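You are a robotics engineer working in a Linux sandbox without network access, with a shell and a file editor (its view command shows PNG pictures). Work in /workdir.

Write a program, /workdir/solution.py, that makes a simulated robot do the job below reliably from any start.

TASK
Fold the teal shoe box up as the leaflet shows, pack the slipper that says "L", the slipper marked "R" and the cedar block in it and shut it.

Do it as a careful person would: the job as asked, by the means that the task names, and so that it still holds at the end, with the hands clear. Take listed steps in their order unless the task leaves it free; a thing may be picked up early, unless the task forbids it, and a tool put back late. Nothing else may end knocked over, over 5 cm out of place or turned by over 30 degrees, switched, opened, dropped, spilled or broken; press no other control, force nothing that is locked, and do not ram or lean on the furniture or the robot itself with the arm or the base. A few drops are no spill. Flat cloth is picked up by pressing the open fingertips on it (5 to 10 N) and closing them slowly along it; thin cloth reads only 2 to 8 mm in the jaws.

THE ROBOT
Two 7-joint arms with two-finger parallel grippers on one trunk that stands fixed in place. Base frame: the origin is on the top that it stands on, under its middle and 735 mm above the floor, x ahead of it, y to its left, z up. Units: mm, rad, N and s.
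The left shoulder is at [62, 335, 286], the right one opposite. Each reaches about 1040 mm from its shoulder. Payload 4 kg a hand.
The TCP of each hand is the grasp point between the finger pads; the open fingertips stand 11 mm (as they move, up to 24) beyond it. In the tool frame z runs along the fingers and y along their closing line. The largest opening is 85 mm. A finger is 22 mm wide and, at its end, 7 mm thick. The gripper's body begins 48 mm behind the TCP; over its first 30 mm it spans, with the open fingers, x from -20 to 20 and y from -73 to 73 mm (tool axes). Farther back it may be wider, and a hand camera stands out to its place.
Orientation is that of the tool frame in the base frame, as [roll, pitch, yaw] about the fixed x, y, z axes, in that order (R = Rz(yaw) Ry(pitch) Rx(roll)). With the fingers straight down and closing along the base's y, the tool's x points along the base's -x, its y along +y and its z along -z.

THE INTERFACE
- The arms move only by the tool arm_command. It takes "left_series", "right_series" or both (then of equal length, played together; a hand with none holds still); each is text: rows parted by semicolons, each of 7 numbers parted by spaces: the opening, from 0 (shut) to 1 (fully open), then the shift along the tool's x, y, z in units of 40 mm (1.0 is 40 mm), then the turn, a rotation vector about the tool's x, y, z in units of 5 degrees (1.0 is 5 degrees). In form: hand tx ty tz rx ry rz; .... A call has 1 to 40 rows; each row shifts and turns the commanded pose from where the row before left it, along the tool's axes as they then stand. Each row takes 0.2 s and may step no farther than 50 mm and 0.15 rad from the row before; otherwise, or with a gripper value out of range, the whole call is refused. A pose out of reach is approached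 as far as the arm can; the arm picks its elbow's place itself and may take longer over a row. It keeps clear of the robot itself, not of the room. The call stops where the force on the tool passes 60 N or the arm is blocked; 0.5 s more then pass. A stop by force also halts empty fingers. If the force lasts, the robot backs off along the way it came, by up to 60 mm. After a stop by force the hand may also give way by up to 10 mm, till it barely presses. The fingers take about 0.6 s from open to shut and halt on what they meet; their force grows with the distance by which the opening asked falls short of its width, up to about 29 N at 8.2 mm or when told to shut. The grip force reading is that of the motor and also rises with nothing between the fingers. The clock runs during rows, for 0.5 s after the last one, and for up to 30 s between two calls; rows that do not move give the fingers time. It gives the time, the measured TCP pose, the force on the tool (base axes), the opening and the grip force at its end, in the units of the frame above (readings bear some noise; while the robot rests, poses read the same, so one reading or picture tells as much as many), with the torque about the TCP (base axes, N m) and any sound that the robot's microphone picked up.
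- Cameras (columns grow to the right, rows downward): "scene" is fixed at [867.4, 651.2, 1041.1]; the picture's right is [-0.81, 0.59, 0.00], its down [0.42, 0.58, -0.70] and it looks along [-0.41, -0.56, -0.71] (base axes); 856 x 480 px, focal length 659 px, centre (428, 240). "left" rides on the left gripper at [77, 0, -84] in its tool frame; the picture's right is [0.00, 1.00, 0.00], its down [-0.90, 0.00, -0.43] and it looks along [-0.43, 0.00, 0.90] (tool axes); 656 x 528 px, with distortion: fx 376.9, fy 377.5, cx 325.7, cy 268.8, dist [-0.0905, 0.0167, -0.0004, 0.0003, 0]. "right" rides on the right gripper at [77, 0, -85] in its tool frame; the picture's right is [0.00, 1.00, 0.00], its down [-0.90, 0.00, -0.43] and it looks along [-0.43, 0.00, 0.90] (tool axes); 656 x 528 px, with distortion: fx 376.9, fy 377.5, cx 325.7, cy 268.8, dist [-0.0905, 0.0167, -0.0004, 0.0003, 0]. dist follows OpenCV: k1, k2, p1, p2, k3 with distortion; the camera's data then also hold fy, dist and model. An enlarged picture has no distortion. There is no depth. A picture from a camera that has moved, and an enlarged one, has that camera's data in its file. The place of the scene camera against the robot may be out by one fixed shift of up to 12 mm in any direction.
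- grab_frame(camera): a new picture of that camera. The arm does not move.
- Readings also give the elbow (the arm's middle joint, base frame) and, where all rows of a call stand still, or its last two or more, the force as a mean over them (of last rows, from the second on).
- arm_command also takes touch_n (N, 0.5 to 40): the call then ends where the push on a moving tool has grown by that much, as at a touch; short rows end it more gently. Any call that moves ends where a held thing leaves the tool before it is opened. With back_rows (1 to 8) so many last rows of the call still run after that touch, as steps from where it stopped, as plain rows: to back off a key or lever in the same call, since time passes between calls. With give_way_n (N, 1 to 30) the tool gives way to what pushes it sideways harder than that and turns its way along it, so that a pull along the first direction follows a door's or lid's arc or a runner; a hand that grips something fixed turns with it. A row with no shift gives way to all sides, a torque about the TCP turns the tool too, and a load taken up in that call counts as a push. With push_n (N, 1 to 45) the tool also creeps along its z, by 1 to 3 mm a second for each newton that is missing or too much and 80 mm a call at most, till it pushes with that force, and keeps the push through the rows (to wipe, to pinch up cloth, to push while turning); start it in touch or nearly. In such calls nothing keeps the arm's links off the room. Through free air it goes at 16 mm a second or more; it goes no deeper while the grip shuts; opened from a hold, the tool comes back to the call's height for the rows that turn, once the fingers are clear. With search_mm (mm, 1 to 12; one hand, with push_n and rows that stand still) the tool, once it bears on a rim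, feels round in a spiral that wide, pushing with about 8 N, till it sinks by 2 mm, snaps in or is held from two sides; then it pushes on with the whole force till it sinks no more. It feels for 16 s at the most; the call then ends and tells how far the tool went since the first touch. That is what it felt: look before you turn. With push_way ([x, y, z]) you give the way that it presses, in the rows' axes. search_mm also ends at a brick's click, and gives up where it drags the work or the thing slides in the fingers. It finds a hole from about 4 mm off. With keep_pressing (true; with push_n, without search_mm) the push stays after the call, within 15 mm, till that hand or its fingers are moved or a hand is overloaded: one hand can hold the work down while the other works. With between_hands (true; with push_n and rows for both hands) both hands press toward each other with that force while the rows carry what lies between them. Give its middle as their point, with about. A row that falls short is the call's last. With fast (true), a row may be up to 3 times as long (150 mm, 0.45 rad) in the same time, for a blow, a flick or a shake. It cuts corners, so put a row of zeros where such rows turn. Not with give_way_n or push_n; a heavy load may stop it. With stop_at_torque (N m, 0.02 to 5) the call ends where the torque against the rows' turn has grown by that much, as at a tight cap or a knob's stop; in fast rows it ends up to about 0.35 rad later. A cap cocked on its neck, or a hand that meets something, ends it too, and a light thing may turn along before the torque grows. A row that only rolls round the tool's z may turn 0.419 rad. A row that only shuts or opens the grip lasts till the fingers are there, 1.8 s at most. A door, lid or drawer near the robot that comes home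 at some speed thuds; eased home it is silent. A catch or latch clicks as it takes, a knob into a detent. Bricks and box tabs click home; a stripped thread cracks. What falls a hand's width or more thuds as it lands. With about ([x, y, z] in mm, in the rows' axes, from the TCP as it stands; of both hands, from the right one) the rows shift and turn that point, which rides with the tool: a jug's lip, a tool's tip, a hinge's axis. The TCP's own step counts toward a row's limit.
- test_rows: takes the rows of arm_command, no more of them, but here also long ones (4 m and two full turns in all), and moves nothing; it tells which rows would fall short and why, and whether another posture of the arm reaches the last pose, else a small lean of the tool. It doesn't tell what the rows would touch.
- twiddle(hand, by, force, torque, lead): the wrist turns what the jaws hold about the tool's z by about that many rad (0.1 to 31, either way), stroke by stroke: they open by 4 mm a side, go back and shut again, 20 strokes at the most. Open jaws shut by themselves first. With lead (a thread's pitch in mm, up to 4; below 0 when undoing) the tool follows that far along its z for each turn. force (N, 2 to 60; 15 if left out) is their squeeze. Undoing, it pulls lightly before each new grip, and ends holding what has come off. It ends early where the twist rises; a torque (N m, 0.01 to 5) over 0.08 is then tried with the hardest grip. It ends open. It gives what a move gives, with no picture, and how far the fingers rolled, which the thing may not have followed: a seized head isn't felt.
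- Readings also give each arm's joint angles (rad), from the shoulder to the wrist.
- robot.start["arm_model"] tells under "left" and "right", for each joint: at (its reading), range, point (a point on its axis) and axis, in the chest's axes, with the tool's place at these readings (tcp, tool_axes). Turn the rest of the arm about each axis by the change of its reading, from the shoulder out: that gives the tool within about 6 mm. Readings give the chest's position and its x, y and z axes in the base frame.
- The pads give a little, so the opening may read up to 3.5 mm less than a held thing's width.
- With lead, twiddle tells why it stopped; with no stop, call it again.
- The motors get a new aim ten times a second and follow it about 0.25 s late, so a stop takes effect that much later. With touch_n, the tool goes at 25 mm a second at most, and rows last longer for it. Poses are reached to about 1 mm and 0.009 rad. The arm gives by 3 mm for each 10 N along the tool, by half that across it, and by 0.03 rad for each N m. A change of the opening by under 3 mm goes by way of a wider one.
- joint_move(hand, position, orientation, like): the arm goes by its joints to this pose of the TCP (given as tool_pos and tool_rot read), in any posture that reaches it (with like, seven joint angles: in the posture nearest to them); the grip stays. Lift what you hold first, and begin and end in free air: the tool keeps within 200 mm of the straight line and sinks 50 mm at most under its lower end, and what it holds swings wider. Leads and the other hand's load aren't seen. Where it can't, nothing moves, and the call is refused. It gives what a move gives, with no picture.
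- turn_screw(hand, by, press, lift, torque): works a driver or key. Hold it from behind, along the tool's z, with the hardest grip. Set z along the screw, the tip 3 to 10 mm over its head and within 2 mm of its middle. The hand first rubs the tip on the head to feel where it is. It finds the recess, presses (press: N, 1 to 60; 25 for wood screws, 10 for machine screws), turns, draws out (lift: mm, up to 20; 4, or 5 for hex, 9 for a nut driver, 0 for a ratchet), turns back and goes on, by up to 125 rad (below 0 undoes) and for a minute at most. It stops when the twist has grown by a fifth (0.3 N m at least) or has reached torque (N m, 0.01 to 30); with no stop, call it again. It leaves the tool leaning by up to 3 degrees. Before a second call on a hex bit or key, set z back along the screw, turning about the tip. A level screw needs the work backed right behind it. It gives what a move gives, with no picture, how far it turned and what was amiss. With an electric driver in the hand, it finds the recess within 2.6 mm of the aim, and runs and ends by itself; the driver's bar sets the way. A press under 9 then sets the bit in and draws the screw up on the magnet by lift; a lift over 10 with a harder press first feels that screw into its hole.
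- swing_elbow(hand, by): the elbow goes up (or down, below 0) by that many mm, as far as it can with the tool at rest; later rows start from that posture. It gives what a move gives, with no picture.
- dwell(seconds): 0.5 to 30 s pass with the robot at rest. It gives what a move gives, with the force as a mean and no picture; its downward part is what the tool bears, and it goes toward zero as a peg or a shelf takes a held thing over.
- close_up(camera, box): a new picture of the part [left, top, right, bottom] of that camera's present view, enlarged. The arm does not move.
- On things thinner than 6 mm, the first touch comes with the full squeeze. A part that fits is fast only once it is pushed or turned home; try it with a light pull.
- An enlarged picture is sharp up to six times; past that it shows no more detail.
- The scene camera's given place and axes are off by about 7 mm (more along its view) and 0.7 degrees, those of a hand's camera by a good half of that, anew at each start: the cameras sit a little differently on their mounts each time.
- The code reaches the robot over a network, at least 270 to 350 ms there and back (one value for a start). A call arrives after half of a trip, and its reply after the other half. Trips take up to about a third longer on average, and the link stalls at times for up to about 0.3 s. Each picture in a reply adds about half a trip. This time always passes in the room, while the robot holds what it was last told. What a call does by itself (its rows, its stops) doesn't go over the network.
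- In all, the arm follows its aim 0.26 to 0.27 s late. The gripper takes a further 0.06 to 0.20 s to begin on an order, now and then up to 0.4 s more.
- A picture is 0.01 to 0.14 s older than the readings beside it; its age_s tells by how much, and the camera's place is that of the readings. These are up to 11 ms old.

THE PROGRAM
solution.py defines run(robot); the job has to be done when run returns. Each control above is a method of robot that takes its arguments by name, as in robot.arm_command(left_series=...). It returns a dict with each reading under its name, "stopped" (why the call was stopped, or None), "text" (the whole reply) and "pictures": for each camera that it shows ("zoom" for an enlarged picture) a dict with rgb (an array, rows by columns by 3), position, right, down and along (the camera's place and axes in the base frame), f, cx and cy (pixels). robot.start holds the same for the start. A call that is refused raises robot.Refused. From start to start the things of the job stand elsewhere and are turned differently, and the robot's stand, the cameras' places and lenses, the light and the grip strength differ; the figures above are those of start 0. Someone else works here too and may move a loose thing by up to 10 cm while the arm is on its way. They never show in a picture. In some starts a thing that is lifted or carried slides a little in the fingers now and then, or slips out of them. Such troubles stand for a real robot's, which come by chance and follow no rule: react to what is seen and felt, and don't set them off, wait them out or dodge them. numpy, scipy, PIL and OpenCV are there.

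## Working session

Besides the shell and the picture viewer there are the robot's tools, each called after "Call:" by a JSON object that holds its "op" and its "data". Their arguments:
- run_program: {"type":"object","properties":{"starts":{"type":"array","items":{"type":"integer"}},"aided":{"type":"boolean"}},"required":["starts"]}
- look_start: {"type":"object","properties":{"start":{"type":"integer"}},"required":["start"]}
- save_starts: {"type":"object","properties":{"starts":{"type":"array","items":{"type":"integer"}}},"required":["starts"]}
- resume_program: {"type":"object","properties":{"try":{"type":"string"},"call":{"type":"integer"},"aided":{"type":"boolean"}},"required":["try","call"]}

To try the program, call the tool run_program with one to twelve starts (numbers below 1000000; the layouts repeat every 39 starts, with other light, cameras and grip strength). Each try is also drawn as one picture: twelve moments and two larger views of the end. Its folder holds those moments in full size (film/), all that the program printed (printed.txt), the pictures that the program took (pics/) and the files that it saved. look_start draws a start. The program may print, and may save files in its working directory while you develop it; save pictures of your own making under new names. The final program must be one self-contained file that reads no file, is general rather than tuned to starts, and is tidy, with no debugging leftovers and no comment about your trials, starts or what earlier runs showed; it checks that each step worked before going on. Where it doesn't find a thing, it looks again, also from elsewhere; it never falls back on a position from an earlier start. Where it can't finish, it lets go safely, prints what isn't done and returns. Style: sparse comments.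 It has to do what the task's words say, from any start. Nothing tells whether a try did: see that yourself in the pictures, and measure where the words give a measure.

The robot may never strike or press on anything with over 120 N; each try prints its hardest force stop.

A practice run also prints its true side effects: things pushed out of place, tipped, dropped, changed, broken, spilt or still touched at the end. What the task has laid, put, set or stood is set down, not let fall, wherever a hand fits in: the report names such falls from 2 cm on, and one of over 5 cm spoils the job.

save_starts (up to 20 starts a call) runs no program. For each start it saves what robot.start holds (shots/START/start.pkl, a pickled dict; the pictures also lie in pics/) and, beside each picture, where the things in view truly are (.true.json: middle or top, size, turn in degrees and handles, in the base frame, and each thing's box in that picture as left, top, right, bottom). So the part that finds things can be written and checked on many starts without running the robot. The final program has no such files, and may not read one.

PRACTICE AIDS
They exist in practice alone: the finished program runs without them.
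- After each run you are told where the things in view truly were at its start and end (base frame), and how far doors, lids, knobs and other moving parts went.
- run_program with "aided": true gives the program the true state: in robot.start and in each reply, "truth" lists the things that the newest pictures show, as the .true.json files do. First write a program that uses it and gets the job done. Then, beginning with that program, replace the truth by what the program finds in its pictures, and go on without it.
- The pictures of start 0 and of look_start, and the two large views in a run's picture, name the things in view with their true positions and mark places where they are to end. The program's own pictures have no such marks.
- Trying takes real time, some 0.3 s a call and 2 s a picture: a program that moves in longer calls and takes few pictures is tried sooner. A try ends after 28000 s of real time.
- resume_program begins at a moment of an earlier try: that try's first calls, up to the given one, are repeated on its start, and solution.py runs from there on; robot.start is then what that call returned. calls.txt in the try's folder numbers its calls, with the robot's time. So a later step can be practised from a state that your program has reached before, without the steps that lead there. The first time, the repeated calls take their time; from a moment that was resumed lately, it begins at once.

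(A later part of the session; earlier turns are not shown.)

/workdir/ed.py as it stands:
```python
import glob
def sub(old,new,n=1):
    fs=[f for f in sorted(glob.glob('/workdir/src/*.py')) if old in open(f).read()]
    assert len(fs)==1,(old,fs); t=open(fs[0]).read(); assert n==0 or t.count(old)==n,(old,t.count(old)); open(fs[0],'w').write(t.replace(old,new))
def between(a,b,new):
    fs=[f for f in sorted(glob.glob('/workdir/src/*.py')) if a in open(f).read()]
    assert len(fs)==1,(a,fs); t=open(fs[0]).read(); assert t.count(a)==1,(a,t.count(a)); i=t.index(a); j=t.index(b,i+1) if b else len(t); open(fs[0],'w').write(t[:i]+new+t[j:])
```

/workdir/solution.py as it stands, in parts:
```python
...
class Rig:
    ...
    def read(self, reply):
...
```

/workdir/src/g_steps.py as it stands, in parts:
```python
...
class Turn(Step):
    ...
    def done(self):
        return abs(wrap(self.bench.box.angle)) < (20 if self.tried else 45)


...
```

```bash
cd /workdir && python3 - <<'E'
exec(open('/workdir/ed.py').read())
sub("(20 if self.tried else 45)","(20 if self.tried else 60)")
E
python3 mk.py && cat mk.py && cat P.sh S.sh L.sh K.sh && tail -60 solution.py
```

```text
"""mk.py [RUN CALL] [extra.py...]: builds the development solution.py; mk.py final: the plain one."""
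import sys,glob,pickle,os
os.chdir('/workdir'); a=sys.argv[1:]
src=''.join(open(f).read() for f in sorted(glob.glob('src/*.py')))
if a[:1]!=['final']:
    extra=[x for x in a if x.endswith('.py')]; a=[x for x in a if x not in extra]; res=None
    if a:
        d=glob.glob(f'runs/{int(a[0]):03d}_*'+(f't{a[2]}' if a[2:] else ''))[0]; S=pickle.load(open(d+'/snaps.pkl','rb')); res=(int(a[1]),S[int(a[1])]); print(d)
    src+=f'\nRESUME = {res!r}\n'+open('dev/wrap.py').read()+''.join(open(x).read() for x in extra)
open('solution.py','w').write(src); compile(src,'s','exec')
sh /workdir/S.sh $1 | grep -v " s0.9[0-9] \| s1.00 \|heard: click, click$\|survey\|SHUTTING THE LID $\|SIDE WALLS $" | cut -c1-170
sh /workdir/L.sh $1 | grep -v "FRONT EARS $\|BACK EARS $\|calibrated\|SLIPPER . $\|CEDAR BLOCK $\|INNER SIDE WALLS $\|OUTER SIDE WALLS $\|FRONT WALL $\|TUCK FLAP $\|held thing left" | sed 's/   look//; s/; the commanded.*//' | cut -c1-190
# L.sh n : logs of the last n runs
for d in $(ls -d /workdir/runs/* | sort -V | tail -${1:-1}); do echo "--- $(basename $d)"; cut -c1-260 $d/log.txt; done
for d in $(ls -dt /workdir/runs/* | head -${1:-1}); do echo "== $d"; sed -n '/SLIPPER L/,$p' $d/log.txt | grep -v ">> " | sed 's/ @.*//; s/ err([^)]*)//; s/ [a-z]*[+-]=[-0-9/]*//g; s/array//g; s/  */ /g; s/stray .* in box/stray/' | cut -c1-190; done
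def state_text(b):
    out = [pl(b.box)]
    if spy.box: out.append('err(%.1f,%.1f,%.1f)' % (*spy.box.local(b.box.c)[:2], wrap(b.box.angle - spy.box.angle)) + (f' TILT{spy.tilt}' if spy.tilt else ''))
    for k in PANELS:
        e, t = round(b.angles.get(k, 0)), round(spy.ang.get(k, 0))
        o = SHOWN.get(k, (0, 0))
        if abs(e - o[0]) > 3 or abs(t - o[1]) > 1: out.append(f'{abbr(k)}={e}' + (f'/{t}' if spy.box else '')); SHOWN[k] = e, t
    return ' '.join(out)
def snapshot(tag):
    b = B
    st = dict(start={k: spy.start[k] for k in ('arm_model',)}, bench={k: v for k, v in b.__dict__.items() if k not in ('rig', 'eyes', 'planner', 'views')}, errors=b.eyes.errors, planner={k: v for k, v in b.planner.__dict__.items() if k != 'rig'},
              aim={h: tuple(p) for h, p in b.rig.aim.items()}, unsure=b.rig.unsure, clicks=b.rig.clicks, steps=[{k: v for k, v in s.__dict__.items() if k in ('tried', 'locked', 'bent', 'toes', 'seated')} for s in STEPS])
    enc = lambda v: ('P', *v.c[:2], v.angle, v.c[2]) if isinstance(v, Place) else tuple(map(enc, v)) if isinstance(v, tuple) else {k: enc(x) for k, x in v.items()} if isinstance(v, dict) else v
    st['bench'] = enc(st['bench']); SNAPS[spy.calls] = base64.b64encode(pickle.dumps(st, 2)).decode()
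def restore(b):
    st = pickle.loads(base64.b64decode(RESUME[1]))
    dec = lambda v: (Place(*v[1:]) if isinstance(v[0], str) else tuple(map(dec, v))) if isinstance(v, tuple) else {k: dec(x) for k, x in v.items()} if isinstance(v, dict) else v
    b.__dict__.update(dec(st['bench'])); b.eyes.errors.update(st['errors']); b.planner.__dict__.update(st['planner']); b.rig.aim = {h: Pose(*p) for h, p in st['aim'].items()}; b.rig.unsure = st['unsure']; b.rig.clicks = st['clicks']
    for s, d in zip(STEPS, st['steps']):
        for k, v in d.items():
            setattr(s, k, v)
    b.packed = b.packed if isinstance(b.packed, dict) else {n: Place(-31, 0, 90) for n in b.packed}
VIEWS, STEPS, SNAPS, B, SH = [], [], {}, None, [0]
hook(View, '__init__', keep_rgb)
hook(Step, '__init__', lambda s, *a: STEPS.append(s))
hook(Bench, '__init__', lambda b, *a: globals().update(B=b))
hook(Bench, 'refined', lambda b, out, views, place, *a: (SH.append(out[2]), trace('   refined', pl(out[0]), 'moved %.1f share %.2f' % (out[0].apart(place), out[2]))))
def inspected(b, views, *a, **k): log('  look s%.2f' % SH[-1], state_text(b), *(['in %d %d' % (b.contents('black'), b.contents('cedar'))] if 'back' in b.fixed and b.angles.get('flap', 0) < 20 else [])); overlay('look', VIEWS[-2:] if not views else views, b); snapshot('look')
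hook(Bench, 'inspect', inspected)
hook(View, 'support', lambda v, out, c, faces: c != 'teal' and sys._getframe(2).f_code.co_name == 'pick' and trace('   support %.0f of %.0f' % (out, (v.draw(faces) & v.open).sum() * v.grain ** 2)))
hook(Eyes, 'calibrate', lambda e, out, *a: log('calibrated s%.2f' % out[1], e.errors['left'], e.errors['right']))
def things_text(b):
    out = []
    for n, p in b.things.items():
        T = [t for t in spy.things if t['name'] == n[:len(t['name'])]]
        t = min(T, key=lambda t: np.linalg.norm(t['centre'] - p.c)) if T else None
        out.append(f'{n[-1]}{pl(p)}' + (' e(%.0f,%.0f,%.0f)' % (*p.local(vec(*t['centre']))[:2], wrap(t['yaw'] - p.angle)) if t else ''))
    return ' '.join(out)
hook(Bench, 'find_things', lambda b, *a: (log('things', things_text(b)), overlay('things', VIEWS[-1:], b)))
hook(Bench, 'find_stray', lambda b, o, n: (log('stray', things_text(b), 'in box', b.box.local(b.things[n].c), 'tilt %.0f' % np.degrees(np.arccos(min(1, b.things[n].R[2, 2]))), [(b.box.local(vec(*t['centre'])), t['tilt']) for t in spy.things[-3:] if t['name'] in n]), overlay('stray', VIEWS[-4:], b)))
hook(Turn, 'review', lambda s, *a: (log('turned', state_text(B)), snapshot('t')))
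hook(Bench, 'survey', lambda b, *a: (log('survey', state_text(b)), snapshot('survey')))
hook(Bench, 'feel_edge', lambda b, *a: (log('edge %.0f' % b.edge), snapshot('edge')))
hook(Bench, 'shift', None, lambda b, places: log('SHIFT to', pl(places[-1])))
hook(Planner, 'enter', None, lambda p, cs, *a, **k: trace('   enter', [(c.hand, c.key, round(float(c.merit), 2)) for c in cs or []]))
for _c in [c for c in list(globals().values()) if isinstance(c, type) and issubclass(c, Step) and 'act' in c.__dict__]:
    hook(_c, 'act', None, lambda s: log('%.0fs' % spy.clock, s.name.upper(), s.tried or ''))
if RESUME:
    Bench.survey = lambda b: (restore(b), b.inspect())
    _fe = Bench.feel_edge; Bench.feel_edge = lambda b: b.edge or _fe(b)
_run = run
def run(robot):
    global spy
    spy = Spy(robot); t = time.process_time()
    try: _run(spy)
    except StopIteration: pass
    except Exception: log(traceback.format_exc(limit=-4))
    finally:
        log('end %.0fs cpu %.0f' % (spy.clock, time.process_time() - t))
        pickle.dump(spy.rec, open('rec.pkl', 'wb'), 2); pickle.dump(SNAPS, open('snaps.pkl', 'wb'), 2)
```

Call:
{"op": "run_program", "data": {"starts": [36,13,26,27,28,29,30,31,32,33,35,37], "aided": true}}

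```text
start 36: the program ran to its end; ended at 523 s after 195 calls; force stops 0; side effects: none; picture: runs/062_start36/film.png
truly, at the start (base frame, mm): teal shoe box middle [154.0, 124.0, 2.0], turned -80.0 degrees; slipper middle [285.0, -304.0, 25.0], turned -80.0 degrees; slipper middle [193.0, -318.0, 25.0], turned -83.0 degrees; cedar block middle [259.0, -445.0, 17.0], turned -167.0 degrees; box leaflet middle [636.0, 53.0, 133.0], turned -93.0 degrees; teal shoe box right lid wing middle [393.0, 38.0, 2.0], turned to 0.0 degrees (shut 90.0, open 0.0); teal shoe box right back ear middle [285.0, 6.0, 2.0], turned to 0.0 degrees (shut 90.0, open 0.0); teal shoe box lid middle [370.0, 161.0, 2.0], turned to 0.0 degrees (shut 90.0, open 0.0); teal shoe box right inner wall middle [192.0, -97.0, 2.0], turned to 0.0 degrees (shut 90.0, open 0.0); teal shoe box tuck flap middle [474.0, 179.0, 2.0], turned to -0.0 degrees (shut 90.0, open 0.0); teal shoe box right wall top middle [185.0, -58.0, 2.0], turned to 0.0 degrees (shut 90.0, open 0.0); teal shoe box right outer wall middle [179.0, -19.0, 2.0], turned to 0.0 degrees (shut 90.0, open 0.0); teal shoe box back wall middle [263.0, 143.0, 2.0], turned to -0.0 degrees (shut 90.0, open 0.0); white work board middle [246.0, -356.0, 4.0], turned -171.0 degrees
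truly, at the end (base frame, mm): teal shoe box middle [131.0, 127.0, 2.0], turned -79.0 degrees; slipper middle [285.0, -304.0, 25.0], turned -80.0 degrees; teal shoe box inside top [134.0, 128.0, 3.0], turned -79.0 degrees; slipper middle [193.0, -318.0, 25.0], turned -83.0 degrees; cedar block middle [259.0, -445.0, 17.0], turned -167.0 degrees; teal shoe box back wall middle [239.0, 149.0, 2.0], turned to 0.0 degrees (shut 90.0, open 0.0); teal shoe box left back ear middle [210.0, 285.0, 2.0], turned to 0.0 degrees (shut 90.0, open 0.0); teal shoe box left outer wall middle [102.0, 269.0, 2.0], turned to 0.0 degrees (shut 90.0, open 0.0); teal shoe box front wall middle [22.0, 105.0, 2.0], turned to 0.1 degrees (shut 90.0, open 0.0); teal shoe box lid middle [346.0, 171.0, 2.0], turned to -0.0 degrees (shut 90.0, open 0.0); teal shoe box right back ear middle [265.0, 13.0, 2.0], turned to 0.0 degrees (shut 90.0, open 0.0); teal shoe box left wall top middle [94.0, 308.0, 2.0], turned to -0.0 degrees (shut 90.0, open 0.0); teal shoe box right outer wall middle [159.0, -15.0, 2.0], turned to 0.1 degrees (shut 90.0, open 0.0); teal shoe box left lid wing middle [322.0, 293.0, 2.0], turned to 0.0 degrees (shut 90.0, open 0.0); teal shoe box left front ear middle [-4.0, 241.0, 2.0], turned to 0.0 degrees (shut 90.0, open 0.0); teal shoe box left inner wall middle [86.0, 347.0, 2.0], turned to -0.0 degrees (shut 90.0, open 0.0)
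truly, parts that move: teal shoe box right lid wing turns from 90 (shut) to 0 (open) degrees: 0 at the start, 0 to 0.1 on the way, 0.1 at the end; teal shoe box right back ear turns from 90 (shut) to 0 (open) degrees: 0 at the start, 0 to 0 on the way, 0 at the end; teal shoe box lid turns from 90 (shut) to 0 (open) degrees: 0 at the start, 0 to 0 on the way, -0 at the end; teal shoe box right inner wall turns from 90 (shut) to 0 (open) degrees: 0 at the start, 0 to 0 on the way, -0 at the end; teal shoe box tuck flap turns from 90 (shut) to 0 (open) degrees: -0 at the start, -0 to -0 on the way, -0 at the end; teal shoe box right wall top turns from 90 (shut) to 0 (open) degrees: 0 at the start, 0 to 0 on the way, 0 at the end; teal shoe box right outer wall turns from 90 (shut) to 0 (open) degrees: 0 at the start, 0 to 0.1 on the way, 0.1 at the end; teal shoe box back wall turns from 90 (shut) to 0 (open) degrees: -0 at the start, -0 to -0 on the way, 0 at the end
Stopped, as 8 attempts have failed. Not done: turning the blank, front wall, back ears, front ears, inner side walls, outer side walls, back and side walls, slipper L, slipper R, cedar block, tuck flap, shutting the lid.

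start 13: the program ran to its end; ended at 759 s after 330 calls; force stops 0; side effects: none; picture: runs/062_start13/film.png
truly, at the start (base frame, mm): teal shoe box middle [281.0, -198.0, 2.0], turned 141.0 degrees; slipper middle [271.0, 176.0, 25.0], turned 110.0 degrees; teal shoe box inside top [278.0, -201.0, 3.0], turned 141.0 degrees; slipper middle [360.0, 206.0, 25.0], turned 107.0 degrees; cedar block middle [272.0, 319.0, 17.0], turned 23.0 degrees; teal shoe box left front ear middle [457.0, -201.0, 2.0], turned to -0.0 degrees (shut 90.0, open 0.0); teal shoe box front wall middle [350.0, -113.0, 2.0], turned to 0.0 degrees (shut 90.0, open 0.0); teal shoe box left outer wall middle [393.0, -290.0, 2.0], turned to 0.0 degrees (shut 90.0, open 0.0); teal shoe box left wall top middle [424.0, -315.0, 2.0], turned to 0.0 degrees (shut 90.0, open 0.0); teal shoe box left inner wall middle [454.0, -340.0, 2.0], turned to 0.0 degrees (shut 90.0, open 0.0); teal shoe box right front ear middle [242.0, -26.0, 2.0], turned to -0.0 degrees (shut 90.0, open 0.0); white work board middle [301.0, 233.0, 4.0], turned 19.0 degrees; teal shoe box right outer wall middle [168.0, -107.0, 2.0], turned to 0.0 degrees (shut 90.0, open 0.0); teal shoe box left back ear middle [319.0, -370.0, 2.0], turned to 0.0 degrees (shut 90.0, open 0.0); teal shoe box back wall middle [211.0, -284.0, 2.0], turned to -0.0 degrees (shut 90.0, open 0.0); teal shoe box right wall top middle [137.0, -82.0, 2.0], turned to 0.0 degrees (shut 90.0, open 0.0)
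truly, at the end (base frame, mm): teal shoe box left wall top middle [346.0, -196.0, 74.0], turned to 94.7 degrees (shut 90.0, open 0.0); teal shoe box right wall top middle [322.0, 13.0, 74.0], turned to 94.6 degrees (shut 90.0, open 0.0); teal shoe box left lid wing middle [342.0, -189.0, 44.0], turned to 89.2 degrees (shut 90.0, open 0.0); teal shoe box right lid wing middle [320.0, 5.0, 44.0], turned to 88.9 degrees (shut 90.0, open 0.0); teal shoe box right front ear middle [362.0, 17.0, 37.0], turned to 89.6 degrees (shut 90.0, open 0.0); teal shoe box left front ear middle [386.0, -191.0, 37.0], turned to 89.6 degrees (shut 90.0, open 0.0); teal shoe box left outer wall middle [346.0, -200.0, 38.0], turned to 89.6 degrees (shut 90.0, open 0.0); teal shoe box right outer wall middle [321.0, 16.0, 38.0], turned to 89.7 degrees (shut 90.0, open 0.0); teal shoe box left inner wall middle [345.0, -192.0, 38.0], turned to 84.7 degrees (shut 90.0, open 0.0); teal shoe box right inner wall middle [322.0, 9.0, 38.0], turned to 85.1 degrees (shut 90.0, open 0.0); teal shoe box lid middle [330.0, -92.0, 72.0], turned to 93.6 degrees (shut 90.0, open 0.0); teal shoe box front wall middle [408.0, -83.0, 38.0], turned to 89.2 degrees (shut 90.0, open 0.0); teal shoe box tuck flap middle [403.0, -84.0, 37.0], turned to 85.8 degrees (shut 90.0, open 0.0); teal shoe box back wall middle [259.0, -100.0, 38.0], turned to 88.2 degrees (shut 90.0, open 0.0); white work board middle [301.0, 233.0, 4.0], turned 19.0 degrees
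truly, parts that move: teal shoe box left front ear turns from 90 (shut) to 0 (open) degrees: -0 at the start, -78.8 to 168.1 on the way, 89.6 at the end; teal shoe box front wall turns from 90 (shut) to 0 (open) degrees: 0 at the start, 0 to 162.3 on the way, 89.2 at the end; teal shoe box left outer wall turns from 90 (shut) to 0 (open) degrees: 0 at the start, 0 to 89.8 on the way, 89.6 at the end; teal shoe box left wall top turns from 90 (shut) to 0 (open) degrees: 0 at the start, 0 to 156.5 on the way, 94.7 at the end; teal shoe box left inner wall turns from 90 (shut) to 0 (open) degrees: 0 at the start, 0 to 100.3 on the way, 84.7 at the end; teal shoe box right front ear turns from 90 (shut) to 0 (open) degrees: -0 at the start, -78.8 to 165.1 on the way, 89.6 at the end; teal shoe box right outer wall turns from 90 (shut) to 0 (open) degrees: 0 at the start, 0 to 90.2 on the way, 89.7 at the end; teal shoe box left back ear turns from 90 (shut) to 0 (open) degrees: 0 at the start, 0 to 167.9 on the way, 89.6 at the end
The box is folded, packed and shut.

start 26: the program ran to its end; ended at 772 s after 335 calls; force stops 0; side effects: none; picture: runs/062_start26/film.png
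truly, at the start (base frame, mm): teal shoe box middle [326.0, 125.0, 2.0], turned 74.0 degrees; slipper middle [237.0, 583.0, 25.0], turned -148.0 degrees; teal shoe box inside top [322.0, 126.0, 3.0], turned 74.0 degrees; slipper middle [189.0, 663.0, 25.0], turned -151.0 degrees; cedar block middle [97.0, 554.0, 17.0], turned 125.0 degrees; teal shoe box front wall middle [432.0, 95.0, 2.0], turned to 0.0 degrees (shut 90.0, open 0.0); teal shoe box left front ear middle [393.0, -38.0, 2.0], turned to -0.0 degrees (shut 90.0, open 0.0); teal shoe box left outer wall middle [286.0, -14.0, 2.0], turned to 0.0 degrees (shut 90.0, open 0.0); teal shoe box left wall top middle [275.0, -53.0, 2.0], turned to 0.0 degrees (shut 90.0, open 0.0); teal shoe box back wall middle [220.0, 156.0, 2.0], turned to -0.0 degrees (shut 90.0, open 0.0); teal shoe box left inner wall middle [264.0, -90.0, 2.0], turned to 0.0 degrees (shut 90.0, open 0.0); teal shoe box right front ear middle [470.0, 228.0, 2.0], turned to -0.0 degrees (shut 90.0, open 0.0); teal shoe box left back ear middle [183.0, 22.0, 2.0], turned to 0.0 degrees (shut 90.0, open 0.0); teal shoe box right outer wall middle [366.0, 264.0, 2.0], turned to 0.0 degrees (shut 90.0, open 0.0); teal shoe box right wall top middle [377.0, 303.0, 2.0], turned to 0.0 degrees (shut 90.0, open 0.0); white work board middle [174.0, 600.0, 4.0], turned 121.0 degrees
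truly, at the end (base frame, mm): teal shoe box right wall top middle [322.0, 61.0, 74.0], turned to 94.8 degrees (shut 90.0, open 0.0); teal shoe box right lid wing middle [319.0, 54.0, 44.0], turned to 88.2 degrees (shut 90.0, open 0.0); teal shoe box right front ear middle [362.0, 65.0, 37.0], turned to 89.6 degrees (shut 90.0, open 0.0); teal shoe box right outer wall middle [321.0, 65.0, 38.0], turned to 89.7 degrees (shut 90.0, open 0.0); teal shoe box right inner wall middle [322.0, 58.0, 38.0], turned to 85.6 degrees (shut 90.0, open 0.0); teal shoe box left wall top middle [340.0, -148.0, 74.0], turned to 94.8 degrees (shut 90.0, open 0.0); teal shoe box lid middle [326.0, -44.0, 72.0], turned to 94.0 degrees (shut 90.0, open 0.0); teal shoe box front wall middle [405.0, -37.0, 38.0], turned to 89.3 degrees (shut 90.0, open 0.0); teal shoe box tuck flap middle [400.0, -38.0, 37.0], turned to 85.4 degrees (shut 90.0, open 0.0); teal shoe box left lid wing middle [335.0, -141.0, 44.0], turned to 89.0 degrees (shut 90.0, open 0.0); teal shoe box left inner wall middle [339.0, -145.0, 38.0], turned to 84.8 degrees (shut 90.0, open 0.0); teal shoe box left outer wall middle [340.0, -152.0, 38.0], turned to 89.6 degrees (shut 90.0, open 0.0); teal shoe box left front ear middle [380.0, -145.0, 37.0], turned to 89.6 degrees (shut 90.0, open 0.0); teal shoe box back wall middle [256.0, -50.0, 38.0], turned to 87.8 degrees (shut 90.0, open 0.0)
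truly, parts that move: teal shoe box front wall turns from 90 (shut) to 0 (open) degrees: 0 at the start, 0 to 162 on the way, 89.3 at the end; teal shoe box left front ear turns from 90 (shut) to 0 (open) degrees: -0 at the start, -78.9 to 166.7 on the way, 89.6 at the end; teal shoe box left outer wall turns from 90 (shut) to 0 (open) degrees: 0 at the start, 0 to 90.3 on the way, 89.6 at the end; teal shoe box left wall top turns from 90 (shut) to 0 (open) degrees: 0 at the start, 0 to 155.7 on the way, 94.8 at the end; teal shoe box back wall turns from 90 (shut) to 0 (open) degrees: -0 at the start, -0.3 to 91.3 on the way, 87.8 at the end; teal shoe box left inner wall turns from 90 (shut) to 0 (open) degrees: 0 at the start, 0 to 101.2 on the way, 84.8 at the end; teal shoe box right front ear turns from 90 (shut) to 0 (open) degrees: -0 at the start, -78.9 to 167.5 on the way, 89.6 at the end; teal shoe box left back ear turns from 90 (shut) to 0 (open) degrees: 0 at the start, 0 to 170.7 on the way, 89.6 at the end
The box is folded, packed and shut.

start 27: the program ran to its end; ended at 739 s after 319 calls; force stops 0; side effects: none; picture: runs/062_start27/film.png
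truly, at the start (base frame, mm): teal shoe box middle [326.0, -142.0, 2.0], turned 84.0 degrees; slipper middle [327.0, 270.0, 25.0], turned 174.0 degrees; teal shoe box inside top [322.0, -141.0, 3.0], turned 84.0 degrees; slipper middle [339.0, 363.0, 25.0], turned 171.0 degrees; cedar block middle [199.0, 333.0, 17.0], turned 87.0 degrees; teal shoe box right outer wall middle [340.0, 3.0, 2.0], turned to 0.0 degrees (shut 90.0, open 0.0); teal shoe box right wall top middle [344.0, 42.0, 2.0], turned to 0.0 degrees (shut 90.0, open 0.0); teal shoe box right front ear middle [449.0, -14.0, 2.0], turned to -0.0 degrees (shut 90.0, open 0.0); teal shoe box right inner wall middle [348.0, 81.0, 2.0], turned to 0.0 degrees (shut 90.0, open 0.0); teal shoe box right back ear middle [231.0, 7.0, 2.0], turned to 0.0 degrees (shut 90.0, open 0.0); teal shoe box front wall middle [436.0, -152.0, 2.0], turned to 0.0 degrees (shut 90.0, open 0.0); teal shoe box back wall middle [216.0, -131.0, 2.0], turned to -0.0 degrees (shut 90.0, open 0.0); white work board middle [288.0, 322.0, 4.0], turned 83.0 degrees; teal shoe box right lid wing middle [118.0, 4.0, 2.0], turned to 0.0 degrees (shut 90.0, open 0.0); teal shoe box left outer wall middle [313.0, -286.0, 2.0], turned to 0.0 degrees (shut 90.0, open 0.0); teal shoe box left front ear middle [422.0, -290.0, 2.0], turned to -0.0 degrees (shut 90.0, open 0.0)
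truly, at the end (base frame, mm): teal shoe box right wall top middle [329.0, 13.0, 74.0], turned to 94.6 degrees (shut 90.0, open 0.0); teal shoe box left wall top middle [367.0, -194.0, 74.0], turned to 94.8 degrees (shut 90.0, open 0.0); teal shoe box right lid wing middle [327.0, 5.0, 44.0], turned to 88.2 degrees (shut 90.0, open 0.0); teal shoe box left lid wing middle [362.0, -187.0, 44.0], turned to 88.5 degrees (shut 90.0, open 0.0); teal shoe box right front ear middle [370.0, 20.0, 37.0], turned to 89.6 degrees (shut 90.0, open 0.0); teal shoe box left front ear middle [407.0, -187.0, 37.0], turned to 89.6 degrees (shut 90.0, open 0.0); teal shoe box right outer wall middle [329.0, 16.0, 38.0], turned to 89.7 degrees (shut 90.0, open 0.0); teal shoe box left outer wall middle [367.0, -197.0, 38.0], turned to 89.7 degrees (shut 90.0, open 0.0); teal shoe box right inner wall middle [330.0, 10.0, 38.0], turned to 85.8 degrees (shut 90.0, open 0.0); teal shoe box left inner wall middle [366.0, -191.0, 38.0], turned to 85.3 degrees (shut 90.0, open 0.0); teal shoe box lid middle [344.0, -91.0, 72.0], turned to 93.7 degrees (shut 90.0, open 0.0); teal shoe box front wall middle [422.0, -77.0, 38.0], turned to 88.8 degrees (shut 90.0, open 0.0); teal shoe box tuck flap middle [416.0, -78.0, 37.0], turned to 85.7 degrees (shut 90.0, open 0.0); teal shoe box back wall middle [274.0, -104.0, 38.0], turned to 88.1 degrees (shut 90.0, open 0.0)
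truly, parts that move: teal shoe box right outer wall turns from 90 (shut) to 0 (open) degrees: 0 at the start, 0 to 90.3 on the way, 89.7 at the end; teal shoe box right wall top turns from 90 (shut) to 0 (open) degrees: 0 at the start, 0 to 156 on the way, 94.6 at the end; teal shoe box right front ear turns from 90 (shut) to 0 (open) degrees: -0 at the start, -78.8 to 167.6 on the way, 89.6 at the end; teal shoe box right inner wall turns from 90 (shut) to 0 (open) degrees: 0 at the start, 0 to 104.8 on the way, 85.8 at the end; teal shoe box right back ear turns from 90 (shut) to 0 (open) degrees: 0 at the start, 0 to 171.4 on the way, 89.6 at the end; teal shoe box front wall turns from 90 (shut) to 0 (open) degrees: 0 at the start, 0 to 162.2 on the way, 88.8 at the end; teal shoe box back wall turns from 90 (shut) to 0 (open) degrees: -0 at the start, -0.3 to 91.8 on the way, 88.1 at the end; teal shoe box right lid wing turns from 90 (shut) to 0 (open) degrees: 0 at the start, 0 to 94.4 on the way, 88.2 at the end
The box is folded, packed and shut.

start 28: the program ran to its end; ended at 878 s after 376 calls; force stops 0; side effects: none; picture: runs/062_start28/film.png
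truly, at the start (base frame, mm): teal shoe box middle [294.0, -246.0, 2.0], turned 75.0 degrees; slipper middle [279.0, 242.0, 25.0], turned 55.0 degrees; teal shoe box inside top [291.0, -245.0, 3.0], turned 75.0 degrees; slipper middle [355.0, 186.0, 25.0], turned 52.0 degrees; cedar block middle [397.0, 323.0, 17.0], turned -32.0 degrees; white work board middle [344.0, 250.0, 4.0], turned -36.0 degrees; teal shoe box right front ear middle [436.0, -140.0, 2.0], turned to -0.0 degrees (shut 90.0, open 0.0); teal shoe box front wall middle [401.0, -275.0, 2.0], turned to 0.0 degrees (shut 90.0, open 0.0); teal shoe box right outer wall middle [332.0, -106.0, 2.0], turned to 0.0 degrees (shut 90.0, open 0.0); teal shoe box right wall top middle [342.0, -68.0, 2.0], turned to 0.0 degrees (shut 90.0, open 0.0); teal shoe box right inner wall middle [352.0, -30.0, 2.0], turned to 0.0 degrees (shut 90.0, open 0.0); teal shoe box right back ear middle [224.0, -84.0, 2.0], turned to 0.0 degrees (shut 90.0, open 0.0); teal shoe box back wall middle [187.0, -218.0, 2.0], turned to -0.0 degrees (shut 90.0, open 0.0); teal shoe box left front ear middle [364.0, -408.0, 2.0], turned to -0.0 degrees (shut 90.0, open 0.0); teal shoe box left outer wall middle [257.0, -386.0, 2.0], turned to 0.0 degrees (shut 90.0, open 0.0)
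truly, at the end (base frame, mm): teal shoe box left wall top middle [339.0, -181.0, 74.0], turned to 94.8 degrees (shut 90.0, open 0.0); teal shoe box right wall top middle [321.0, 29.0, 74.0], turned to 94.7 degrees (shut 90.0, open 0.0); teal shoe box left lid wing middle [336.0, -173.0, 44.0], turned to 89.2 degrees (shut 90.0, open 0.0); teal shoe box right lid wing middle [319.0, 21.0, 44.0], turned to 89.1 degrees (shut 90.0, open 0.0); teal shoe box left front ear middle [380.0, -177.0, 37.0], turned to 89.6 degrees (shut 90.0, open 0.0); teal shoe box right front ear middle [361.0, 32.0, 37.0], turned to 89.6 degrees (shut 90.0, open 0.0); teal shoe box left outer wall middle [340.0, -184.0, 38.0], turned to 89.6 degrees (shut 90.0, open 0.0); teal shoe box right outer wall middle [321.0, 32.0, 38.0], turned to 89.6 degrees (shut 90.0, open 0.0); teal shoe box left inner wall middle [339.0, -177.0, 38.0], turned to 84.7 degrees (shut 90.0, open 0.0); teal shoe box right inner wall middle [321.0, 25.0, 38.0], turned to 84.8 degrees (shut 90.0, open 0.0); teal shoe box lid middle [327.0, -76.0, 72.0], turned to 93.5 degrees (shut 90.0, open 0.0); teal shoe box front wall middle [404.0, -69.0, 38.0], turned to 89.5 degrees (shut 90.0, open 0.0); teal shoe box tuck flap middle [400.0, -70.0, 37.0], turned to 86.0 degrees (shut 90.0, open 0.0); teal shoe box back wall middle [255.0, -82.0, 38.0], turned to 88.3 degrees (shut 90.0, open 0.0); white work board middle [345.0, 251.0, 4.0], turned -36.0 degrees
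truly, parts that move: teal shoe box right front ear turns from 90 (shut) to 0 (open) degrees: -0 at the start, -78.8 to 167.5 on the way, 89.6 at the end; teal shoe box front wall turns from 90 (shut) to 0 (open) degrees: 0 at the start, 0 to 162.4 on the way, 89.5 at the end; teal shoe box right outer wall turns from 90 (shut) to 0 (open) degrees: 0 at the start, 0 to 90.1 on the way, 89.6 at the end; teal shoe box right wall top turns from 90 (shut) to 0 (open) degrees: 0 at the start, 0 to 156.2 on the way, 94.7 at the end; teal shoe box right inner wall turns from 90 (shut) to 0 (open) degrees: 0 at the start, 0 to 99.7 on the way, 84.8 at the end; teal shoe box right back ear turns from 90 (shut) to 0 (open) degrees: 0 at the start, 0 to 169.3 on the way, 89.6 at the end; teal shoe box back wall turns from 90 (shut) to 0 (open) degrees: -0 at the start, -0.3 to 91.8 on the way, 88.3 at the end; teal shoe box left front ear turns from 90 (shut) to 0 (open) degrees: -0 at the start, -78.8 to 167.5 on the way, 89.6 at the end
slipper L: it slipped out of the fingers
slipper R: it slipped out of the fingers
The box is folded, packed and shut.

start 29: the program ran to its end; ended at 741 s after 320 calls; force stops 0; side effects: none; picture: runs/062_start29/film.png
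truly, at the start (base frame, mm): teal shoe box middle [319.0, -151.0, 2.0], turned 100.0 degrees; slipper middle [201.0, 277.0, 25.0], turned 72.0 degrees; teal shoe box inside top [315.0, -151.0, 3.0], turned 100.0 degrees; slipper middle [289.0, 246.0, 25.0], turned 69.0 degrees; cedar block middle [290.0, 389.0, 17.0], turned -15.0 degrees; teal shoe box right front ear middle [402.0, 5.0, 2.0], turned to -0.0 degrees (shut 90.0, open 0.0); teal shoe box right outer wall middle [294.0, -8.0, 2.0], turned to 0.0 degrees (shut 90.0, open 0.0); teal shoe box right wall top middle [287.0, 32.0, 2.0], turned to 0.0 degrees (shut 90.0, open 0.0); teal shoe box front wall middle [428.0, -131.0, 2.0], turned to 0.0 degrees (shut 90.0, open 0.0); teal shoe box right inner wall middle [280.0, 70.0, 2.0], turned to 0.0 degrees (shut 90.0, open 0.0); teal shoe box right back ear middle [187.0, -33.0, 2.0], turned to 0.0 degrees (shut 90.0, open 0.0); teal shoe box back wall middle [210.0, -170.0, 2.0], turned to -0.0 degrees (shut 90.0, open 0.0); teal shoe box left front ear middle [451.0, -268.0, 2.0], turned to -0.0 degrees (shut 90.0, open 0.0); white work board middle [260.0, 304.0, 4.0], turned -19.0 degrees; teal shoe box left outer wall middle [344.0, -293.0, 2.0], turned to 0.0 degrees (shut 90.0, open 0.0); teal shoe box right lid wing middle [80.0, -66.0, 2.0], turned to 0.0 degrees (shut 90.0, open 0.0)
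truly, at the end (base frame, mm): teal shoe box right wall top middle [329.0, 16.0, 74.0], turned to 94.6 degrees (shut 90.0, open 0.0); teal shoe box left wall top middle [364.0, -192.0, 74.0], turned to 94.7 degrees (shut 90.0, open 0.0); teal shoe box right lid wing middle [327.0, 8.0, 44.0], turned to 88.7 degrees (shut 90.0, open 0.0); teal shoe box left lid wing middle [360.0, -185.0, 44.0], turned to 88.2 degrees (shut 90.0, open 0.0); teal shoe box right front ear middle [369.0, 23.0, 37.0], turned to 89.6 degrees (shut 90.0, open 0.0); teal shoe box left front ear middle [404.0, -185.0, 37.0], turned to 89.6 degrees (shut 90.0, open 0.0); teal shoe box right outer wall middle [328.0, 19.0, 38.0], turned to 89.7 degrees (shut 90.0, open 0.0); teal shoe box left outer wall middle [364.0, -195.0, 38.0], turned to 89.7 degrees (shut 90.0, open 0.0); teal shoe box right inner wall middle [329.0, 12.0, 38.0], turned to 85.2 degrees (shut 90.0, open 0.0); teal shoe box left inner wall middle [363.0, -188.0, 38.0], turned to 85.6 degrees (shut 90.0, open 0.0); teal shoe box lid middle [343.0, -89.0, 72.0], turned to 93.5 degrees (shut 90.0, open 0.0); teal shoe box front wall middle [420.0, -75.0, 38.0], turned to 89.4 degrees (shut 90.0, open 0.0); teal shoe box tuck flap middle [415.0, -76.0, 37.0], turned to 85.9 degrees (shut 90.0, open 0.0); teal shoe box back wall middle [272.0, -100.0, 38.0], turned to 88.3 degrees (shut 90.0, open 0.0); white work board middle [260.0, 304.0, 4.0], turned -19.0 degrees
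truly, parts that move: teal shoe box right front ear turns from 90 (shut) to 0 (open) degrees: -0 at the start, -78.8 to 167.6 on the way, 89.6 at the end; teal shoe box right outer wall turns from 90 (shut) to 0 (open) degrees: 0 at the start, 0 to 90.3 on the way, 89.7 at the end; teal shoe box right wall top turns from 90 (shut) to 0 (open) degrees: 0 at the start, 0 to 155.6 on the way, 94.6 at the end; teal shoe box front wall turns from 90 (shut) to 0 (open) degrees: 0 at the start, 0 to 162.1 on the way, 89.4 at the end; teal shoe box right inner wall turns from 90 (shut) to 0 (open) degrees: 0 at the start, 0 to 101.8 on the way, 85.2 at the end; teal shoe box right back ear turns from 90 (shut) to 0 (open) degrees: 0 at the start, 0 to 171 on the way, 89.6 at the end; teal shoe box back wall turns from 90 (shut) to 0 (open) degrees: -0 at the start, -0.3 to 91.8 on the way, 88.3 at the end; teal shoe box left front ear turns from 90 (shut) to 0 (open) degrees: -0 at the start, -78.8 to 167.4 on the way, 89.6 at the end
The box is folded, packed and shut.

start 30: the program ran to its end; ended at 776 s after 326 calls; force stops 0; side effects: none; picture: runs/062_start30/film.png
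truly, at the start (base frame, mm): teal shoe box middle [354.0, -176.0, 2.0], turned 118.0 degrees; slipper middle [421.0, 284.0, 25.0], turned -88.0 degrees; teal shoe box inside top [351.0, -178.0, 3.0], turned 118.0 degrees; slipper middle [327.0, 283.0, 25.0], turned -91.0 degrees; cedar block middle [376.0, 149.0, 17.0], turned -175.0 degrees; teal shoe box front wall middle [452.0, -124.0, 2.0], turned to 0.0 degrees (shut 90.0, open 0.0); white work board middle [375.0, 239.0, 4.0], turned -179.0 degrees; teal shoe box left front ear middle [516.0, -248.0, 2.0], turned to -0.0 degrees (shut 90.0, open 0.0); teal shoe box left outer wall middle [422.0, -304.0, 2.0], turned to 0.0 degrees (shut 90.0, open 0.0); teal shoe box right front ear middle [386.0, -2.0, 2.0], turned to -0.0 degrees (shut 90.0, open 0.0); teal shoe box left wall top middle [441.0, -339.0, 2.0], turned to 0.0 degrees (shut 90.0, open 0.0); teal shoe box right outer wall middle [287.0, -48.0, 2.0], turned to 0.0 degrees (shut 90.0, open 0.0); teal shoe box back wall middle [257.0, -228.0, 2.0], turned to -0.0 degrees (shut 90.0, open 0.0); teal shoe box left inner wall middle [459.0, -374.0, 2.0], turned to 0.0 degrees (shut 90.0, open 0.0); teal shoe box left back ear middle [323.0, -350.0, 2.0], turned to 0.0 degrees (shut 90.0, open 0.0); teal shoe box right wall top middle [268.0, -13.0, 2.0], turned to 0.0 degrees (shut 90.0, open 0.0)
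truly, at the end (base frame, mm): teal shoe box right wall top middle [347.0, -15.0, 74.0], turned to 94.4 degrees (shut 90.0, open 0.0); teal shoe box left wall top middle [367.0, -224.0, 74.0], turned to 94.8 degrees (shut 90.0, open 0.0); teal shoe box right lid wing middle [344.0, -22.0, 44.0], turned to 88.2 degrees (shut 90.0, open 0.0); teal shoe box left lid wing middle [363.0, -217.0, 44.0], turned to 89.2 degrees (shut 90.0, open 0.0); teal shoe box right front ear middle [388.0, -11.0, 38.0], turned to 89.6 degrees (shut 90.0, open 0.0); teal shoe box right outer wall middle [346.0, -12.0, 38.0], turned to 89.7 degrees (shut 90.0, open 0.0); teal shoe box left front ear middle [408.0, -220.0, 38.0], turned to 89.6 degrees (shut 90.0, open 0.0); teal shoe box left outer wall middle [367.0, -228.0, 38.0], turned to 89.6 degrees (shut 90.0, open 0.0); teal shoe box right inner wall middle [347.0, -18.0, 38.0], turned to 85.9 degrees (shut 90.0, open 0.0); teal shoe box left inner wall middle [367.0, -220.0, 38.0], turned to 84.7 degrees (shut 90.0, open 0.0); teal shoe box lid middle [353.0, -120.0, 72.0], turned to 93.9 degrees (shut 90.0, open 0.0); teal shoe box front wall middle [431.0, -112.0, 38.0], turned to 88.7 degrees (shut 90.0, open 0.0); teal shoe box tuck flap middle [426.0, -113.0, 37.0], turned to 85.5 degrees (shut 90.0, open 0.0); teal shoe box back wall middle [282.0, -127.0, 38.0], turned to 87.9 degrees (shut 90.0, open 0.0); white work board middle [375.0, 239.0, 4.0], turned -179.0 degrees
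truly, parts that move: teal shoe box front wall turns from 90 (shut) to 0 (open) degrees: 0 at the start, 0 to 162.1 on the way, 88.7 at the end; teal shoe box left front ear turns from 90 (shut) to 0 (open) degrees: -0 at the start, -78.8 to 167.6 on the way, 89.6 at the end; teal shoe box left outer wall turns from 90 (shut) to 0 (open) degrees: 0 at the start, 0 to 90.2 on the way, 89.6 at the end; teal shoe box right front ear turns from 90 (shut) to 0 (open) degrees: -0 at the start, -78.8 to 166.9 on the way, 89.6 at the end; teal shoe box left wall top turns from 90 (shut) to 0 (open) degrees: 0 at the start, 0 to 155.9 on the way, 94.8 at the end; teal shoe box right outer wall turns from 90 (shut) to 0 (open) degrees: 0 at the start, 0 to 90.3 on the way, 89.7 at the end; teal shoe box back wall turns from 90 (shut) to 0 (open) degrees: -0 at the start, -0.3 to 91.8 on the way, 87.9 at the end; teal shoe box left inner wall turns from 90 (shut) to 0 (open) degrees: 0 at the start, 0 to 101.2 on the way, 84.7 at the end
The box is folded, packed and shut.

start 31: the program ran to its end; ended at 828 s after 350 calls; force stops 0; side effects: none; picture: runs/062_start31/film.png
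truly, at the start (base frame, mm): teal shoe box middle [377.0, -202.0, 2.0], turned 76.0 degrees; slipper middle [192.0, 148.0, 25.0], turned 82.0 degrees; teal shoe box inside top [373.0, -201.0, 3.0], turned 76.0 degrees; slipper middle [284.0, 134.0, 25.0], turned 79.0 degrees; cedar block middle [258.0, 274.0, 17.0], turned -5.0 degrees; teal shoe box front wall middle [484.0, -229.0, 2.0], turned to 0.0 degrees (shut 90.0, open 0.0); teal shoe box left front ear middle [450.0, -363.0, 2.0], turned to -0.0 degrees (shut 90.0, open 0.0); teal shoe box right inner wall middle [430.0, 15.0, 2.0], turned to 0.0 degrees (shut 90.0, open 0.0); teal shoe box left outer wall middle [342.0, -343.0, 2.0], turned to 0.0 degrees (shut 90.0, open 0.0); white work board middle [245.0, 185.0, 4.0], turned -9.0 degrees; teal shoe box right front ear middle [516.0, -94.0, 2.0], turned to -0.0 degrees (shut 90.0, open 0.0); teal shoe box left wall top middle [333.0, -382.0, 2.0], turned to 0.0 degrees (shut 90.0, open 0.0); teal shoe box right wall top middle [421.0, -23.0, 2.0], turned to 0.0 degrees (shut 90.0, open 0.0); teal shoe box right outer wall middle [411.0, -61.0, 2.0], turned to 0.0 degrees (shut 90.0, open 0.0); teal shoe box left inner wall middle [323.0, -420.0, 2.0], turned to 0.0 degrees (shut 90.0, open 0.0); teal shoe box back wall middle [269.0, -176.0, 2.0], turned to -0.0 degrees (shut 90.0, open 0.0)
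truly, at the end (base frame, mm): teal shoe box right wall top middle [315.0, -63.0, 74.0], turned to 94.4 degrees (shut 90.0, open 0.0); teal shoe box left wall top middle [338.0, -272.0, 74.0], turned to 94.8 degrees (shut 90.0, open 0.0); teal shoe box right lid wing middle [315.0, -71.0, 44.0], turned to 88.2 degrees (shut 90.0, open 0.0); teal shoe box right outer wall middle [315.0, -60.0, 38.0], turned to 89.7 degrees (shut 90.0, open 0.0); teal shoe box right inner wall middle [316.0, -66.0, 38.0], turned to 86.0 degrees (shut 90.0, open 0.0); teal shoe box lid middle [325.0, -168.0, 72.0], turned to 92.1 degrees (shut 90.0, open 0.0); teal shoe box left lid wing middle [336.0, -265.0, 44.0], turned to 88.7 degrees (shut 90.0, open 0.0); teal shoe box left outer wall middle [338.0, -276.0, 38.0], turned to 89.7 degrees (shut 90.0, open 0.0); teal shoe box left inner wall middle [337.0, -269.0, 38.0], turned to 85.1 degrees (shut 90.0, open 0.0); teal shoe box front wall middle [400.0, -160.0, 38.0], turned to 90.2 degrees (shut 90.0, open 0.0); teal shoe box tuck flap middle [397.0, -160.0, 37.0], turned to 87.5 degrees (shut 90.0, open 0.0); teal shoe box back wall middle [253.0, -176.0, 38.0], turned to 89.7 degrees (shut 90.0, open 0.0); white work board middle [245.0, 185.0, 4.0], turned -9.0 degrees
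truly, parts that move: teal shoe box front wall turns from 90 (shut) to 0 (open) degrees: 0 at the start, 0 to 162.2 on the way, 90.2 at the end; teal shoe box left front ear turns from 90 (shut) to 0 (open) degrees: -0 at the start, -78.8 to 167.7 on the way, 89.6 at the end; teal shoe box right inner wall turns from 90 (shut) to 0 (open) degrees: 0 at the start, 0 to 103.1 on the way, 86 at the end; teal shoe box left outer wall turns from 90 (shut) to 0 (open) degrees: 0 at the start, 0 to 90.3 on the way, 89.7 at the end; teal shoe box right front ear turns from 90 (shut) to 0 (open) degrees: -0 at the start, -78.8 to 167.6 on the way, 89.6 at the end; teal shoe box left wall top turns from 90 (shut) to 0 (open) degrees: 0 at the start, 0 to 155.9 on the way, 94.8 at the end; teal shoe box right wall top turns from 90 (shut) to 0 (open) degrees: 0 at the start, 0 to 156.1 on the way, 94.4 at the end; teal shoe box right outer wall turns from 90 (shut) to 0 (open) degrees: 0 at the start, 0 to 90.3 on the way, 89.7 at the end
slipper R: a hand met something on its way down
The box is folded, packed and shut.

start 32: the program ran to its end; ended at 785 s after 327 calls; force stops 0; side effects: none; picture: runs/062_start32/film.png
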